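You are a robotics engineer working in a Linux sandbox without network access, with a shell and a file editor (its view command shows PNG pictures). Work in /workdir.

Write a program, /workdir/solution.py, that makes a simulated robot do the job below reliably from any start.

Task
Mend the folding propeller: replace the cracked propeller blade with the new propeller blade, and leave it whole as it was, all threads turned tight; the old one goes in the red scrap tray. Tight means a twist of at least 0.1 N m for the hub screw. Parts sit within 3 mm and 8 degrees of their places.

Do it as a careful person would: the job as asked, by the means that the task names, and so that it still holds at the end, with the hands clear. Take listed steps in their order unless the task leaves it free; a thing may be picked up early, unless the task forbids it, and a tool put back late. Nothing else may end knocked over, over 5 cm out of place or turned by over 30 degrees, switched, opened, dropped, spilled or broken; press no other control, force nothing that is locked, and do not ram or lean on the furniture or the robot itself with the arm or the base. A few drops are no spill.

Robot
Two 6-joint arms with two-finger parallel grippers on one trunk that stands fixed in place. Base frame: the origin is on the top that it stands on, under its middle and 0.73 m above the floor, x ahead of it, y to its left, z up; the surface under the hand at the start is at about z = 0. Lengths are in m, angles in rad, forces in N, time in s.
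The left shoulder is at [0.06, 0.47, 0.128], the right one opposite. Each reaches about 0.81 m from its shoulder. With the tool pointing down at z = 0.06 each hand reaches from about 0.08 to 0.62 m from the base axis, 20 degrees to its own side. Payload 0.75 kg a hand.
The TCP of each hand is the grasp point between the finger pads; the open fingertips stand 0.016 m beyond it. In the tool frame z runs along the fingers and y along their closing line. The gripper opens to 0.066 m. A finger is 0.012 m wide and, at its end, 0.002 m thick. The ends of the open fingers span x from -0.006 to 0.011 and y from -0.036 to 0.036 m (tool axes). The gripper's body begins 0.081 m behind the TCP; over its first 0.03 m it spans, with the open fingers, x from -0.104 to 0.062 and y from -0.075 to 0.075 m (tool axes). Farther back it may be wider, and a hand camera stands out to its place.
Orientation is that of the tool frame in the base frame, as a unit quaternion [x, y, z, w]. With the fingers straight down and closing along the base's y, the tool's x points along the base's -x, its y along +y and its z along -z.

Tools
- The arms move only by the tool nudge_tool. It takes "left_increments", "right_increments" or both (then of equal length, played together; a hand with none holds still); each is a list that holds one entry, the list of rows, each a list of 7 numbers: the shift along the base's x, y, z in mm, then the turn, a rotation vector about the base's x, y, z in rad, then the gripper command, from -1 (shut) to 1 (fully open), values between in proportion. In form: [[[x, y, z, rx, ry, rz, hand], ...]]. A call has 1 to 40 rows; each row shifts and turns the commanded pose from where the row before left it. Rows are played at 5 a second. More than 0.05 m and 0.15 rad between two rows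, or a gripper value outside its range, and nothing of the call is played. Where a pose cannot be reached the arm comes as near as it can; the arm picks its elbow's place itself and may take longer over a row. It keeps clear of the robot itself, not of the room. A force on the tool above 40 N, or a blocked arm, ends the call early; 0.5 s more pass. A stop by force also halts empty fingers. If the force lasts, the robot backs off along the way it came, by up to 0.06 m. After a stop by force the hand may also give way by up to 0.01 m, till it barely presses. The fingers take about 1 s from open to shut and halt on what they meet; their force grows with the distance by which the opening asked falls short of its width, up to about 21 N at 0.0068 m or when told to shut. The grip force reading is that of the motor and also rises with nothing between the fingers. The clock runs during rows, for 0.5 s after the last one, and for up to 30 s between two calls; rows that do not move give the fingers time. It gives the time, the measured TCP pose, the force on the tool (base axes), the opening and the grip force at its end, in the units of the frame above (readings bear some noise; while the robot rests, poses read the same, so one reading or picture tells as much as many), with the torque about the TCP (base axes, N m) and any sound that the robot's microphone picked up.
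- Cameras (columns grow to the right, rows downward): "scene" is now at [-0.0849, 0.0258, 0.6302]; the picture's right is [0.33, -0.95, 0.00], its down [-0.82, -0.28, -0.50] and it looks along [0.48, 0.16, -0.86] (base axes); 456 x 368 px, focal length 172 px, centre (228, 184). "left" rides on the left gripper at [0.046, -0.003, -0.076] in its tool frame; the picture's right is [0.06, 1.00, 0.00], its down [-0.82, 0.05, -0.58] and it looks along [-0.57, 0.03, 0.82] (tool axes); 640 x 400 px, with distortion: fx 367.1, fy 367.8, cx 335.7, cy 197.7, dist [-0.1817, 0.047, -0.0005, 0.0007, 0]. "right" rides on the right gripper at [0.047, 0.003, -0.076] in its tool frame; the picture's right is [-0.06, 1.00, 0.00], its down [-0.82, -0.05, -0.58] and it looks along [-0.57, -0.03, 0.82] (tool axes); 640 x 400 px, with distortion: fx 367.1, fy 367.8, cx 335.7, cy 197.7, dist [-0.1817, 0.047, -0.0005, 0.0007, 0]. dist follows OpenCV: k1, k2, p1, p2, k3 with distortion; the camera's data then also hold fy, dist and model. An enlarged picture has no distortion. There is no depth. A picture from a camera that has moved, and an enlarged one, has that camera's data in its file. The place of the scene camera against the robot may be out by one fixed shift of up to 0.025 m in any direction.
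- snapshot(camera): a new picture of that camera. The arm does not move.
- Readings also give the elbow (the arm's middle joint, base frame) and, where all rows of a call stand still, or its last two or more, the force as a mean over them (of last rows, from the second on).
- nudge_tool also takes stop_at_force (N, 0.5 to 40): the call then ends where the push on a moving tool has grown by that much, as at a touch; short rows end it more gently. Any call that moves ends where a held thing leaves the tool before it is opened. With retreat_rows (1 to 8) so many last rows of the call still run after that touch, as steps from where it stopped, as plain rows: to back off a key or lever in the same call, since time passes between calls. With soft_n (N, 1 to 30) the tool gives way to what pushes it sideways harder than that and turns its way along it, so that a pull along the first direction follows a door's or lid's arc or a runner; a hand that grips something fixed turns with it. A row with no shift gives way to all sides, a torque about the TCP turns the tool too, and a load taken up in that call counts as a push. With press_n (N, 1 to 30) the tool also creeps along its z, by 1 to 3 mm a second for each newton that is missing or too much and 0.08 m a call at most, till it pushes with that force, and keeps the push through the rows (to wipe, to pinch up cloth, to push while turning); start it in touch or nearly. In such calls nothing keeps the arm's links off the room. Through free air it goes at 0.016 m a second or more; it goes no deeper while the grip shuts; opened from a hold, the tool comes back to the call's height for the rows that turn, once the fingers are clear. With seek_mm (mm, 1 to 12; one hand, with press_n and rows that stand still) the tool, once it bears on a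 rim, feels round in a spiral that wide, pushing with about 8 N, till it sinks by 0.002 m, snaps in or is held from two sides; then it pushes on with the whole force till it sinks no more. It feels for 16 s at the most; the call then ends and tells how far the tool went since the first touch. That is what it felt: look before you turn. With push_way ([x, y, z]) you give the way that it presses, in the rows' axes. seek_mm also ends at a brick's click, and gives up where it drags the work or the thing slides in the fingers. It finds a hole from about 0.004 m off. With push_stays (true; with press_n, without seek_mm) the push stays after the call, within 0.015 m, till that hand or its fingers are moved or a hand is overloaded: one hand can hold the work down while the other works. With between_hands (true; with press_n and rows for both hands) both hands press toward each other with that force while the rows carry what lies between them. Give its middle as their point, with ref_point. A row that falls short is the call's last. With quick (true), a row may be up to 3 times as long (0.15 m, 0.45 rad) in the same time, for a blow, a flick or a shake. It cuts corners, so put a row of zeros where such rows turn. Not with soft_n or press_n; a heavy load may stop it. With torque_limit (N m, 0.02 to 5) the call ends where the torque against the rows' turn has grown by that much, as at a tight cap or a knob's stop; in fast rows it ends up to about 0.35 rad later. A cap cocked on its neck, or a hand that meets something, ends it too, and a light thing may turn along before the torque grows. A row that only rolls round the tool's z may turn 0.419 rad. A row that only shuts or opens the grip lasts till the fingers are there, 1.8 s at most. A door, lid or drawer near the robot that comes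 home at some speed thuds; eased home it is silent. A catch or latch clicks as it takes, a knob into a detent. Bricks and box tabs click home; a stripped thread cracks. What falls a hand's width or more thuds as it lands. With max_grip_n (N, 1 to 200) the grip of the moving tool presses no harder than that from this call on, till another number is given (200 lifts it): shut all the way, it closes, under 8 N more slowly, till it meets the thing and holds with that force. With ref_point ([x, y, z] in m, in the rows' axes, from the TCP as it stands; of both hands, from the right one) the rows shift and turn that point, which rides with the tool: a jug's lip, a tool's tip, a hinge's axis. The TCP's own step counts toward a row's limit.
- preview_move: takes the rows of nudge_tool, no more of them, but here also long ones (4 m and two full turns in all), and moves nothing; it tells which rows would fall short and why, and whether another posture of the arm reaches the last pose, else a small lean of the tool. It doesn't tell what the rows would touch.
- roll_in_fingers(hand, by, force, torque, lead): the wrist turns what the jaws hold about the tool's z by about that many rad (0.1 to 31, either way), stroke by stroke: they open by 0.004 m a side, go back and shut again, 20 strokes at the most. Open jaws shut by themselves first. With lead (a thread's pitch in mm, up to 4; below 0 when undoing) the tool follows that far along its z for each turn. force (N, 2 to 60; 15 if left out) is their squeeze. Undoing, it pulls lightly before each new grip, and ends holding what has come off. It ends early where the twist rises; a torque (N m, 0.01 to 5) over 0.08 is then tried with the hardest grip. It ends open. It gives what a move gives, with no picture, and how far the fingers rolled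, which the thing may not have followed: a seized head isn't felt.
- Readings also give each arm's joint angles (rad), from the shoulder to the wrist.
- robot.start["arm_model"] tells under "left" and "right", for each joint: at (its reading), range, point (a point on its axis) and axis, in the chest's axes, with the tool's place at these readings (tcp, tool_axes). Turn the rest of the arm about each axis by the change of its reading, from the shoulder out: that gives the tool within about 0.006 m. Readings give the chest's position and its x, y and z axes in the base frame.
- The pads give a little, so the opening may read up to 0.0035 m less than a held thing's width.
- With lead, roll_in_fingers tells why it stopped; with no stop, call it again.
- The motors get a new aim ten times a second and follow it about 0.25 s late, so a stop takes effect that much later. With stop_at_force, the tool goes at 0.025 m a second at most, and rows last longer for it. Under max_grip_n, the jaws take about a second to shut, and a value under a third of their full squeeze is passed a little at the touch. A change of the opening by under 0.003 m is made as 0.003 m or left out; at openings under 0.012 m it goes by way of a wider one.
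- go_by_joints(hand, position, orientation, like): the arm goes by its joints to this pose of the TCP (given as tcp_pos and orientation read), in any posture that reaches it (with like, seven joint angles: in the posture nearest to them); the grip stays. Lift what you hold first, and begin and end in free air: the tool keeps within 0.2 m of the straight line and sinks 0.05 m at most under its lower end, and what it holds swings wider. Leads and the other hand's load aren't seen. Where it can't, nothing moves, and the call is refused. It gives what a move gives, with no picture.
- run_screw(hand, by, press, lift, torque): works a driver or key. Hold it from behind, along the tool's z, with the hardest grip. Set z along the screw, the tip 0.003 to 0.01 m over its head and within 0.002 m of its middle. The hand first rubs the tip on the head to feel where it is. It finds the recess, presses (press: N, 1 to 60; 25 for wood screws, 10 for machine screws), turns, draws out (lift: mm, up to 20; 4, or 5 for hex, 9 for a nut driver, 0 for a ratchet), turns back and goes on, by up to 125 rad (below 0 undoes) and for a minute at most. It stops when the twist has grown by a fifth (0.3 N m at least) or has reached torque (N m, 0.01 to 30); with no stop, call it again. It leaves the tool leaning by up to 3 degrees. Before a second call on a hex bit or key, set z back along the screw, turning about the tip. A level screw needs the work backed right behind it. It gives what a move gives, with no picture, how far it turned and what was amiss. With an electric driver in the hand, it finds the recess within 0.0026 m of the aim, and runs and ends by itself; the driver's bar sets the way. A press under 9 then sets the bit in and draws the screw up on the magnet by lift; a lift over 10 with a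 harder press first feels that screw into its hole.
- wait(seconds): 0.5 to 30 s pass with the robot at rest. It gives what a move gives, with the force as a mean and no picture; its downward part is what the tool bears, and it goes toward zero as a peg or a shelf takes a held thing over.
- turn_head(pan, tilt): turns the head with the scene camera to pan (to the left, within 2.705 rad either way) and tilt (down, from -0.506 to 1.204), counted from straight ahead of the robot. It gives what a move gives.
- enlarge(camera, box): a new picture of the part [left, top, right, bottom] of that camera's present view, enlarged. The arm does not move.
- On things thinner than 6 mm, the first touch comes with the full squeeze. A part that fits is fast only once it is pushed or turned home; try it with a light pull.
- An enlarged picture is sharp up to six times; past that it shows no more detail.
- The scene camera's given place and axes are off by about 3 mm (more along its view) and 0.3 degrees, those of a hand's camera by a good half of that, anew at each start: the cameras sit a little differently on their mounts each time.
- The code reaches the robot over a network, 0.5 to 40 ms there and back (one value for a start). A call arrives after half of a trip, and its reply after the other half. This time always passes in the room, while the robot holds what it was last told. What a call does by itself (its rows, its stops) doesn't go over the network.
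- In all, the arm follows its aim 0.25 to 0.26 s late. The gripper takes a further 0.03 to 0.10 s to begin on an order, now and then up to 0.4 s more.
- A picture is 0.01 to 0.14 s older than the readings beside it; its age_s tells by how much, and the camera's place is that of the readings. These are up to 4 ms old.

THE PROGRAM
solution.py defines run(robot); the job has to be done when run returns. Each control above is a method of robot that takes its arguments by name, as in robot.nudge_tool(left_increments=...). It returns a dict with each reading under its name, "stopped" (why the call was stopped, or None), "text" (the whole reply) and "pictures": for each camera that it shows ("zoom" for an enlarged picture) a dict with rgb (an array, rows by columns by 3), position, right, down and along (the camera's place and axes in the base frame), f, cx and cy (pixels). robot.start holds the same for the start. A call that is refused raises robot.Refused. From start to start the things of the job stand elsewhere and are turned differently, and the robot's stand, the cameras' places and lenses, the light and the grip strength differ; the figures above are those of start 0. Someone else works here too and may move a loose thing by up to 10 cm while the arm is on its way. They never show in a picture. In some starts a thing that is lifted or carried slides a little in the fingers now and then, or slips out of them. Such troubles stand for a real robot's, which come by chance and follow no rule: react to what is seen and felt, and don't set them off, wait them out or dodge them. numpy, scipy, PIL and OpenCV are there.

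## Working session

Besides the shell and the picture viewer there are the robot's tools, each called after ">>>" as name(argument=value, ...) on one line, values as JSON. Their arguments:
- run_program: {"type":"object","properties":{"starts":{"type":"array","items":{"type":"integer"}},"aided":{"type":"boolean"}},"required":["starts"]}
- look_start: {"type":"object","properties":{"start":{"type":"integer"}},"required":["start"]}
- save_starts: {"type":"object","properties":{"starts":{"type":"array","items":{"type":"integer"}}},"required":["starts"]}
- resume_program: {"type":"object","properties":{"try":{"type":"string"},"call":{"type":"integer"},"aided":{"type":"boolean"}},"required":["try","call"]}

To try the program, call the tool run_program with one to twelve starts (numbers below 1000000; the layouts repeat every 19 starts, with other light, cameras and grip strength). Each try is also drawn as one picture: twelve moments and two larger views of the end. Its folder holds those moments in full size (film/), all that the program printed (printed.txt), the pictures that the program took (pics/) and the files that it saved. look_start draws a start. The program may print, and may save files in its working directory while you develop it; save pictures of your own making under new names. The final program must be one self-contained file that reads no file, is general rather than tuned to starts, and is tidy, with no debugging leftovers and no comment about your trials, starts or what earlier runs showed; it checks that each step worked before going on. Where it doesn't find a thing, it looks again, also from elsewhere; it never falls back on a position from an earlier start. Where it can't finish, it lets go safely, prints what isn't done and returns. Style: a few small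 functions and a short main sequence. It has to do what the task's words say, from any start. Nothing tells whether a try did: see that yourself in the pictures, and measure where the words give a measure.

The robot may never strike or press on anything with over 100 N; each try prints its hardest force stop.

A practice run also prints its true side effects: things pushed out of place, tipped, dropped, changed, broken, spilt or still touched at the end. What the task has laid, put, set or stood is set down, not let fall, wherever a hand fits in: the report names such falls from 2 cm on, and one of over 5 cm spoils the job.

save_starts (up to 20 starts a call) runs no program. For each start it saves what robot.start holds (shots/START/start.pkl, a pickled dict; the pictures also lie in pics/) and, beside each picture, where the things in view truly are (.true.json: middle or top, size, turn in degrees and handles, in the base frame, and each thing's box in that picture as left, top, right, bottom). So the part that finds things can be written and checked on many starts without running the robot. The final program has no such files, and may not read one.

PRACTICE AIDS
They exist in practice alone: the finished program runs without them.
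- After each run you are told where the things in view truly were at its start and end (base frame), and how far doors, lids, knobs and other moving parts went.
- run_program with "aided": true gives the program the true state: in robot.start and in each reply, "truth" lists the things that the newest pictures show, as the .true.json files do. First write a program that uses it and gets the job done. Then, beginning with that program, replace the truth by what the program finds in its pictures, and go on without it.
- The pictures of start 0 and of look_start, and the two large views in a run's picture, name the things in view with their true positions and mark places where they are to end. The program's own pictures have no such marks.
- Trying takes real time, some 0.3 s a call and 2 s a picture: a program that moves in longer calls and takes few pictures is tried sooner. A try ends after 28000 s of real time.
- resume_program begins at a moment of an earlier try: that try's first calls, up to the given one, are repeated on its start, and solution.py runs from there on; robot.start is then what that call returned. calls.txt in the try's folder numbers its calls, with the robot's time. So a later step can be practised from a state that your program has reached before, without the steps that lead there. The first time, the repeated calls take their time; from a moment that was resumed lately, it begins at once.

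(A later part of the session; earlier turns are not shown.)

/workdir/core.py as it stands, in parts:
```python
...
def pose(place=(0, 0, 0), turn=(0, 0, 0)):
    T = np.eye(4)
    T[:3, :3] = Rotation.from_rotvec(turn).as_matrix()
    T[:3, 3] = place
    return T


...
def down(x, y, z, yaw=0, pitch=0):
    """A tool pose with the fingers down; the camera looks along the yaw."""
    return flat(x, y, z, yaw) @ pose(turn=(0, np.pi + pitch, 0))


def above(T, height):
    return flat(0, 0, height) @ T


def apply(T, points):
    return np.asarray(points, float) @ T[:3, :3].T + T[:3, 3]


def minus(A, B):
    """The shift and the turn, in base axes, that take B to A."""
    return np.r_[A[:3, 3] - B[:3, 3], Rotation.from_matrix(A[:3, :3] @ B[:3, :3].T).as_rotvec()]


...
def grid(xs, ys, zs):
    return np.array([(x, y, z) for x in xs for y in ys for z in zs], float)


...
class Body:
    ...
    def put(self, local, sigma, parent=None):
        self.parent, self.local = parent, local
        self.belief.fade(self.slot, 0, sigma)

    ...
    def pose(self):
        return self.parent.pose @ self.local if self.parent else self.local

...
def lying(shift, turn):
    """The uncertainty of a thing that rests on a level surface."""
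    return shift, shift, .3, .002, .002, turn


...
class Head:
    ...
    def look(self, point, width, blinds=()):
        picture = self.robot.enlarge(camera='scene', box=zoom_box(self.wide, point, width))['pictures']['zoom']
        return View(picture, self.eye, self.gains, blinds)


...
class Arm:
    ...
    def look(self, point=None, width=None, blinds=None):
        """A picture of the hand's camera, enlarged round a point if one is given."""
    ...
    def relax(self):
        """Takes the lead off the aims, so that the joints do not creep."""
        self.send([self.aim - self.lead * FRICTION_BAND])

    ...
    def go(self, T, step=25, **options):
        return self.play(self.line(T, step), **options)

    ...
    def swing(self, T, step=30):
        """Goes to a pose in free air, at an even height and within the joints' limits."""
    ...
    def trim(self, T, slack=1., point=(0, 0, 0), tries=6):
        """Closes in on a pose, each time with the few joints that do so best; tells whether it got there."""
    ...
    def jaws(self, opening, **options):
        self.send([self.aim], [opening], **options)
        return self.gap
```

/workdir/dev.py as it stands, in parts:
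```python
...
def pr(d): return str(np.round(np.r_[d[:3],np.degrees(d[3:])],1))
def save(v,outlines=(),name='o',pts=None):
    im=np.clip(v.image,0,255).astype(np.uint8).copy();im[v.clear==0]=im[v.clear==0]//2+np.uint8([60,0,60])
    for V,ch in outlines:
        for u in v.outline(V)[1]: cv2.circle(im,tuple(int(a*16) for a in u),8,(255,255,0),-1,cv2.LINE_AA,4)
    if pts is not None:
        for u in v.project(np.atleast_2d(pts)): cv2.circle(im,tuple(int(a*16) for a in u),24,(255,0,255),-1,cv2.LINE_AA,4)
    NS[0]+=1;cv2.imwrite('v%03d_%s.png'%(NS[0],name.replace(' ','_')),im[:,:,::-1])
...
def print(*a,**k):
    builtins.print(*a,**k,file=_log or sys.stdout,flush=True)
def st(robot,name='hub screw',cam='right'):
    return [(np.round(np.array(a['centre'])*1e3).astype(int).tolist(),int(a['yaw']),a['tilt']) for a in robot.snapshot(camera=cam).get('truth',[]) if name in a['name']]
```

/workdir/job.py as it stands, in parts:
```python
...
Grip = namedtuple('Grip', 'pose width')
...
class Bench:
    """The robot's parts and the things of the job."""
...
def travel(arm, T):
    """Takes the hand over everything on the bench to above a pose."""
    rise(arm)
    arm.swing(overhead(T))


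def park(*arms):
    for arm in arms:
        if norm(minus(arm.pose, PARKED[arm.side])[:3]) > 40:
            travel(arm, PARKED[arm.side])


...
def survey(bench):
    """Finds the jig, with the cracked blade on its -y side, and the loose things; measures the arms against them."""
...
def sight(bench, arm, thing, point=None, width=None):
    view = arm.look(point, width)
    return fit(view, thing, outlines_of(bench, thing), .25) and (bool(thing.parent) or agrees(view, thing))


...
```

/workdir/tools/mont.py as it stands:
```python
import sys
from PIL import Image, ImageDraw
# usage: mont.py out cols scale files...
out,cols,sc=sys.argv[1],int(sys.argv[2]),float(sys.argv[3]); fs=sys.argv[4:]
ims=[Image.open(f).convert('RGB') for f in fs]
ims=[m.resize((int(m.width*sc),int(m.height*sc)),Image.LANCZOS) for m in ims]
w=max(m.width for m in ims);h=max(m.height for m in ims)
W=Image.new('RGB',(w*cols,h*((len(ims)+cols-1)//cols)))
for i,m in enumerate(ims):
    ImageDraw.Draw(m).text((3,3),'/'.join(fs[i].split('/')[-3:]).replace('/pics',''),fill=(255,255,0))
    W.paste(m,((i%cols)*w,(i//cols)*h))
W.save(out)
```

```bash
cd /workdir; for d in runs/068*; do echo $d; grep -v '^  fit.*True' $d/log.txt | cut -c1-150; done
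```

```text
runs/068_start0
locate propeller jig 0.99 [312.  -10.    0.    0.    0.    0.5]
cracks [0.82 0.02]
locate scrap tray 1.00 [428.  210.    0.    0.    0.   84.7]
locate new blade 1.00 [100.  154.    0.    0.    0.  -65.7]
no grip 66
no grip 100
no grip 66
no grip 100
runs/068_start13
locate propeller jig 0.99 [ 342.  -104.     0.     0.     0.     0.5]
cracks [0.74 0.01]
locate scrap tray 1.00 [458.  116.    0.    0.    0.   88.7]
locate new blade 0.98 [216.  202.    0.    0.    0.   -3.5]
GRIP 66 0 left [0]
at l t33 [ 0.2 -0.8  0.2 -0.2  0.1 -0. ] F [-0.7  0.7 -0.1] gap 45.3  
shut l t39 [ 4.7 -0.9  8.9 -1.1 -0.9  0.1] F [-2.3  5.9 13.3] gap 14.7  
the new blade is not in the fingers
locate new blade 1.00 [228.  200.    0.    0.    0.   -5.5]
GRIP 100 0 left [0]
at l t52 [-0.2 -0.7  0.6  0.1 -0.1  0.1] F [ 4.  -3.6  4.6] gap 42.3  
shut l t58 [ 4.6  0.3  8.7 -0.8 -0.7 -0.1] F [-3.   4.9 13.5] gap 12.0  
the new blade is not in the fingers
locate new blade 0.99 [232.  206.    0.    0.    0.  -15.6]
GRIP 66 1 left [0]
at l t74 [-0.7  1.1 -0.9  0.1  0.4  0.5] F [ 0.3 -0.8 -0.9] gap 44.7  
shut l t76 [ 1.1 -1.   8.7 -0.9 -0.6  0.1] F [-7.2  8.2 15.1] gap 13.2  
the new blade is not in the fingers
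locate new blade 0.99 [236.  212.    0.    0.    0.  -17.6]
GRIP 100 -1.5 left [0]
at l t93 [-0.3  0.1  1.6 -0.3  0.1  0.1] F [-4.6  4.9  1.9] gap 42.0  
shut l t98 [ 2.6  0.7  7.1 -0.4 -0.1  0.2] F [-3.4  5.3 13.8] gap 15.9  
the new blade is not in the fingers
locate new blade 0.99 [242.  216.    0.    0.    0.  -27.6]
runs/068_start4
locate propeller jig 1.00 [ 352.  -144.     0.     0.     0.     0.5]
cracks [0.83 0.01]
locate scrap tray 1.00 [468.   76.    0.    0.    0.   94.7]
locate new blade 1.00 [104.  -22.    0.    0.    0.  -45.6]
GRIP 66 0 right [2]
at r t32 [ 0.5 -0.1  0.5 -0.  -0.   0.4] F [-0.1 -2.4 -3. ] gap 45.0  
shut r t37 [ 1.6  3.8  8.3  1.   0.  -0.7] F [-0.7 -2.2  8.1] gap 11.8  
the new blade is not in the fingers
locate new blade 1.00 [100.  -26.    0.    0.    0.  -45.6]
GRIP 100 0 right [2]
at r t53 [-1.3 -0.9  0.2 -0.2  0.4  0.2] F [-1.3 -0.8 -1.5] gap 42.0  
shut r t54 [ 0.9  1.5  5.1  0.6  0.1 -0. ] F [ 0.1 -0.1  3.1] gap 0.0  
the new blade is not in the fingers
locate new blade 1.00 [ 86.  -36.    0.    0.    0.  -41.6]
GRIP 66 1 right [2]
at r t73 [-0.8 -0.6 -1.  -0.2  0.   0.1] F [-2.4 -6.1 -1.8] gap 44.5  
shut r t79 [ 1.7  3.7  6.3  0.7  0.  -0.6] F [ 1.1 -0.5 10. ] gap 12.9  
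the new blade is not in the fingers
locate new blade 1.00 [ 84.  -36.    0.    0.    0.  -43.6]
GRIP 100 -1.5 right [2]
at r t97 [ 0.5 -0.1  0.8 -0.5  0.4  0.1] F [ 0.  -4.3 -1.2] gap 41.5  
shut r t103 [ 1.7  2.7  5.3  0.5  0.2 -0.5] F [0.8 0.4 2.8] gap 0.0  
the new blade is not in the fingers
locate new blade 1.00 [ 70.  -48.    0.    0.    0.  -37.6]
runs/068_start5
locate propeller jig 1.00 [298.  -40.    0.    0.    0.    0.5]
cracks [0.91 0.01]
locate scrap tray 1.00 [414.  180.    0.    0.    0.   94.7]
locate new blade 1.00 [-10.  112.    0.    0.    0.   32.6]
no grip 66
GRIP 100 0 left [6]
at l t35 [-0.7 -0.1 -0.  -0.1  0.1 -0.3] F [-0.7 -2.1 -2.4] gap 42.1  
shut l t40 [-1.9 -2.8  6.7 -1.2  0.3 -0.7] F [-1.4  5.8 11.8] gap 10.5  
the new blade is not in the fingers
locate new blade 1.00 [-16.  114.    0.    0.    0.   24.5]
no grip 66
GRIP 100 -1.5 left [6]
at l t56 [-0.5 -0.5  0.2  0.1  0.2 -0.2] F [-2.1  1.1 -2.5] gap 42.1  
shut l t58 [-1.2 -3.1  7.8 -1.1  0.2 -0.7] F [ 0.   9.2 16.5] gap 11.7  
the new blade is not in the fingers
locate new blade 1.00 [-22.  128.    0.    0.    0.   14.5]
```

```bash
cd /workdir; grep -n "" runs/068_start13/calls.txt | sed -n '36,46p'; cat > e.py <<'EOF'
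def run(robot):
    b=Bench(robot);room=survey(b);new=b.new;LOUD[0]=0;L=b.left;R=b.right
    travel(R,down(300,-130,200,0));L.swing(down(300,150,230,-np.pi/2,-.75));save(L.look(),pts=apply(R.pose,grid((-104,-50,0,62),[0],(-81,-111,0))))
    park(R,L)
    for x,w in ((22,18),(34,25),(66,33),(135,21)):
        g=Grip(down(x,0,16.3),w);hand=lambda h=0:above(new.pose@g.pose,h)
        L.opening=66;travel(L,hand());new.put(new.pose,lying(8,.1));sight(b,L,new);L.go(hand(40));sight(b,L,new);L.opening=w+10;L.go(hand(6));L.trim(hand(5),1.2,tries=3);L.go(hand(),2);L.relax()
        for o in (w+2,w-1.5,w-5,0):
            L.jaws(o);print(x,o,pr(minus(L.pose,hand())),'%.1f'%L.gap,L.reply['left_wrist_force'],st(robot,'er blade','left'))
        save(L.look(apply(L.pose,(0,0,12)),90))
        L.go(above(L.pose,12),3);print('  lifted %.1f'%L.gap,st(robot,'er blade','left'));L.go(above(L.pose,-11),3);L.jaws(w+10)
EOF
./mk
```

```text
36:36 16.1 s nudge_tool
37:37 17.6 s nudge_tool
38:38 17.7 s snapshot
39:39 20.2 s nudge_tool
40:40 20.2 s snapshot
41:41 23.1 s nudge_tool
42:42 23.1 s snapshot
43:43 25.2 s nudge_tool
44:44 26.9 s nudge_tool
45:45 27.0 s snapshot
46:46 28.4 s nudge_tool
```

>>> run_program(starts=[13], aided=true)

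```text
start 13: the program ran to its end; ended at 107 s after 139 calls; force stops 0; side effects: none; picture: runs/069_start13/film.png
truly, at the start (base frame, m): propeller blade middle [0.355, -0.004, 0.067], turned 90.0 degrees; propeller blade middle [0.309, 0.201, 0.005], turned -4.0 degrees; hub plate middle [0.355, -0.1, 0.08], turned -90.0 degrees; spinner cap middle [0.355, -0.1, 0.094], turned -90.0 degrees; cracked propeller blade middle [0.355, -0.196, 0.067], turned -90.0 degrees; scrap top [0.47, 0.12, 0.004], turned -90.0 degrees; cross screwdriver middle [0.23, -0.281, 0.015], turned 114.0 degrees; screw block middle [0.485, -0.187, 0.004], turned -80.0 degrees; red scrap tray middle [0.47, 0.12, 0.011], turned -90.0 degrees; lens cap middle [0.275, 0.355, 0.006], turned -90.0 degrees; propeller leaflet middle [0.639, -0.095, 0.133], turned -91.0 degrees; camera lens middle [0.46, 0.355, 0.015], turned -90.0 degrees
truly, at the end (base frame, m): propeller blade middle [0.355, -0.004, 0.067], turned 90.0 degrees; propeller blade middle [0.313, 0.197, 0.005], turned -8.0 degrees; spinner cap middle [0.355, -0.1, 0.094], turned -90.0 degrees; cracked propeller blade middle [0.355, -0.196, 0.067], turned -90.0 degrees; scrap top [0.47, 0.12, 0.004], turned -90.0 degrees; red scrap tray middle [0.47, 0.12, 0.011], turned -90.0 degrees; camera lens middle [0.46, 0.355, 0.015], turned -90.0 degrees; lens cap middle [0.275, 0.355, 0.006], turned -90.0 degrees; cross screwdriver middle [0.23, -0.281, 0.015], turned 114.0 degrees; large silver thumb nut middle [0.275, 0.43, 0.007], turned -90.0 degrees; survey camera middle [0.46, 0.465, 0.022], turned -90.0 degrees; screw block middle [0.485, -0.187, 0.004], turned -80.0 degrees; pan motor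 middle [0.275, 0.505, 0.01], turned -90.0 degrees; propeller leaflet middle [0.639, -0.095, 0.133], turned -91.0 degrees; gimbal yoke middle [0.62, -0.43, 0.033], turned -92.0 degrees; gimbal mounting plate middle [0.36, 0.63, 0.024], turned -90.0 degrees
```

```bash
cd /workdir/runs/069_start13; grep -v '^  fit.*True' log.txt | cut -c1-150;  python3 ../../tools/mont.py /tmp/m.png 3 0.8 v*_o.png
```

```text
locate propeller jig 0.99 [ 342.  -106.     0.     0.     0.     0.5]
cracks [0.73 0.01]
locate scrap tray 1.00 [460.  116.    0.    0.    0.   92.7]
locate new blade 0.99 [218.  200.    0.    0.    0.   -3.5]
  !! left t45.3 stopped in row 1 (left hand): the held thing left the tool; the commanded pose is now the measured one 
22 20 [ 0.6 -0.2  1.4 -0.1 -0.3  0.1] 19.8 [1.3, -4.1, 0.6] [([355, -4, 67], 90, 0), ([310, 201, 5], -5, 0), ([355, -196, 67], -90, 0)]
22 16.5 [ 0.8  0.   1.4 -0.1 -0.3  0.1] 20.1 [0.6, 0.2, 0.0] [([355, -4, 67], 90, 0), ([310, 201, 5], -5, 0), ([355, -196, 67], -90, 0)]
22 13 [ 0.9  0.1  1.4 -0.1 -0.3  0.1] 19.8 [1.5, -1.7, -0.7] [([355, -4, 67], 90, 0), ([310, 202, 5], -5, 0), ([355, -196, 67], -90, 0)]
22 0 [ 0.8  0.2  1.4  0.  -0.3  0.2] 19.8 [1.7, -2.1, 0.2] [([355, -4, 67], 90, 0), ([310, 202, 5], -5, 0), ([355, -196, 67], -90, 0)]
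  lifted 19.8 [([355, -4, 67], 90, 0), ([309, 202, 15], -5, 1), ([355, -196, 67], -90, 0)]
34 27 [ 0.5 -0.4  1.1 -0.1 -0.1  0.4] 27.9 [-0.8, -0.2, 0.5] [([355, -4, 67], 90, 0), ([309, 203, 5], -5, 0), ([355, -196, 67], -90, 0)]
34 23.5 [ 0.4 -1.   1.3 -0.2  0.1 -0.2] 27.0 [-1.5, 2.5, -0.2] [([355, -4, 67], 90, 0), ([309, 202, 5], -6, 0), ([355, -196, 67], -90, 0)]
34 20 [ 1.3 -1.   1.3 -0.3 -0.   0.4] 26.7 [2.4, -4.6, 0.0] [([355, -4, 67], 90, 0), ([310, 202, 5], -5, 0), ([355, -196, 67], -90, 0)]
34 0 [ 1.3 -0.9  1.3 -0.3 -0.   0.4] 26.7 [3.0, -3.7, 0.4] [([355, -4, 67], 90, 0), ([310, 202, 5], -5, 0), ([355, -196, 67], -90, 0)]
  lifted 26.7 [([355, -4, 67], 90, 0), ([309, 202, 17], -5, 0), ([355, -196, 67], -90, 0)]
66 35 [-1.   0.7 -0.2  0.1  0.2 -0.2] 34.8 [-4.5, 4.1, -2.3] [([355, -4, 67], 90, 0), ([310, 202, 5], -6, 0), ([355, -196, 67], -90, 0)]
  !! left t79.4 stopped in row 1 (left hand): the held thing left the tool; the commanded pose is now the measured one 
66 31.5 [-0.3  0.9  1.6  0.1  0.2  0.2] 31.5 [-2.0, 2.8, 0.0] [([355, -4, 67], 90, 0), ([310, 202, 5], -5, 0), ([355, -196, 67], -90, 0)]
66 28 [-0.3  1.   1.6 -0.   0.2  0.2] 28.8 [-0.2, -0.6, 1.9] [([355, -4, 67], 90, 0), ([310, 202, 5], -5, 1), ([355, -196, 67], -90, 0)]
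66 0 [ 1.7 -0.2  7.3 -0.4 -0.5  0.3] 15.0 [-2.9, 3.3, 12.0] [([355, -4, 67], 90, 0), ([311, 195, 8], -8, 12), ([355, -196, 67], -90, 0)]
  lifted 2.7 [([355, -4, 67], 90, 0), ([310, 188, 16], -9, 55), ([355, -196, 67], -90, 0)]
135 23 [ 0.4 -0.6  1.7  0.1 -0.1  0.6] 24.0 [2.2, -2.7, 3.6] [([355, -4, 67], 90, 0), ([313, 198, 5], -8, 0), ([355, -196, 67], -90, 0)]
135 19.5 [ 0.8 -0.5  1.8 -0.1 -0.2  0.6] 21.6 [3.2, -2.9, 3.7] [([355, -4, 67], 90, 0), ([313, 198, 5], -8, 1), ([355, -196, 67], -90, 0)]
135 16 [ 0.9 -0.4  1.8 -0.2 -0.1  0.7] 21.3 [-1.5, 1.4, 0.8] [([355, -4, 67], 90, 0), ([313, 198, 5], -8, 1), ([355, -196, 67], -90, 0)]
135 0 [ 0.9 -0.4  1.8 -0.2 -0.1  0.7] 21.3 [-3.1, 1.6, 1.1] [([355, -4, 67], 90, 0), ([313, 198, 5], -8, 1), ([355, -196, 67], -90, 0)]
  lifted 21.3 [([355, -4, 67], 90, 0), ([313, 198, 14], -8, 1), ([355, -196, 67], -90, 0)]
```

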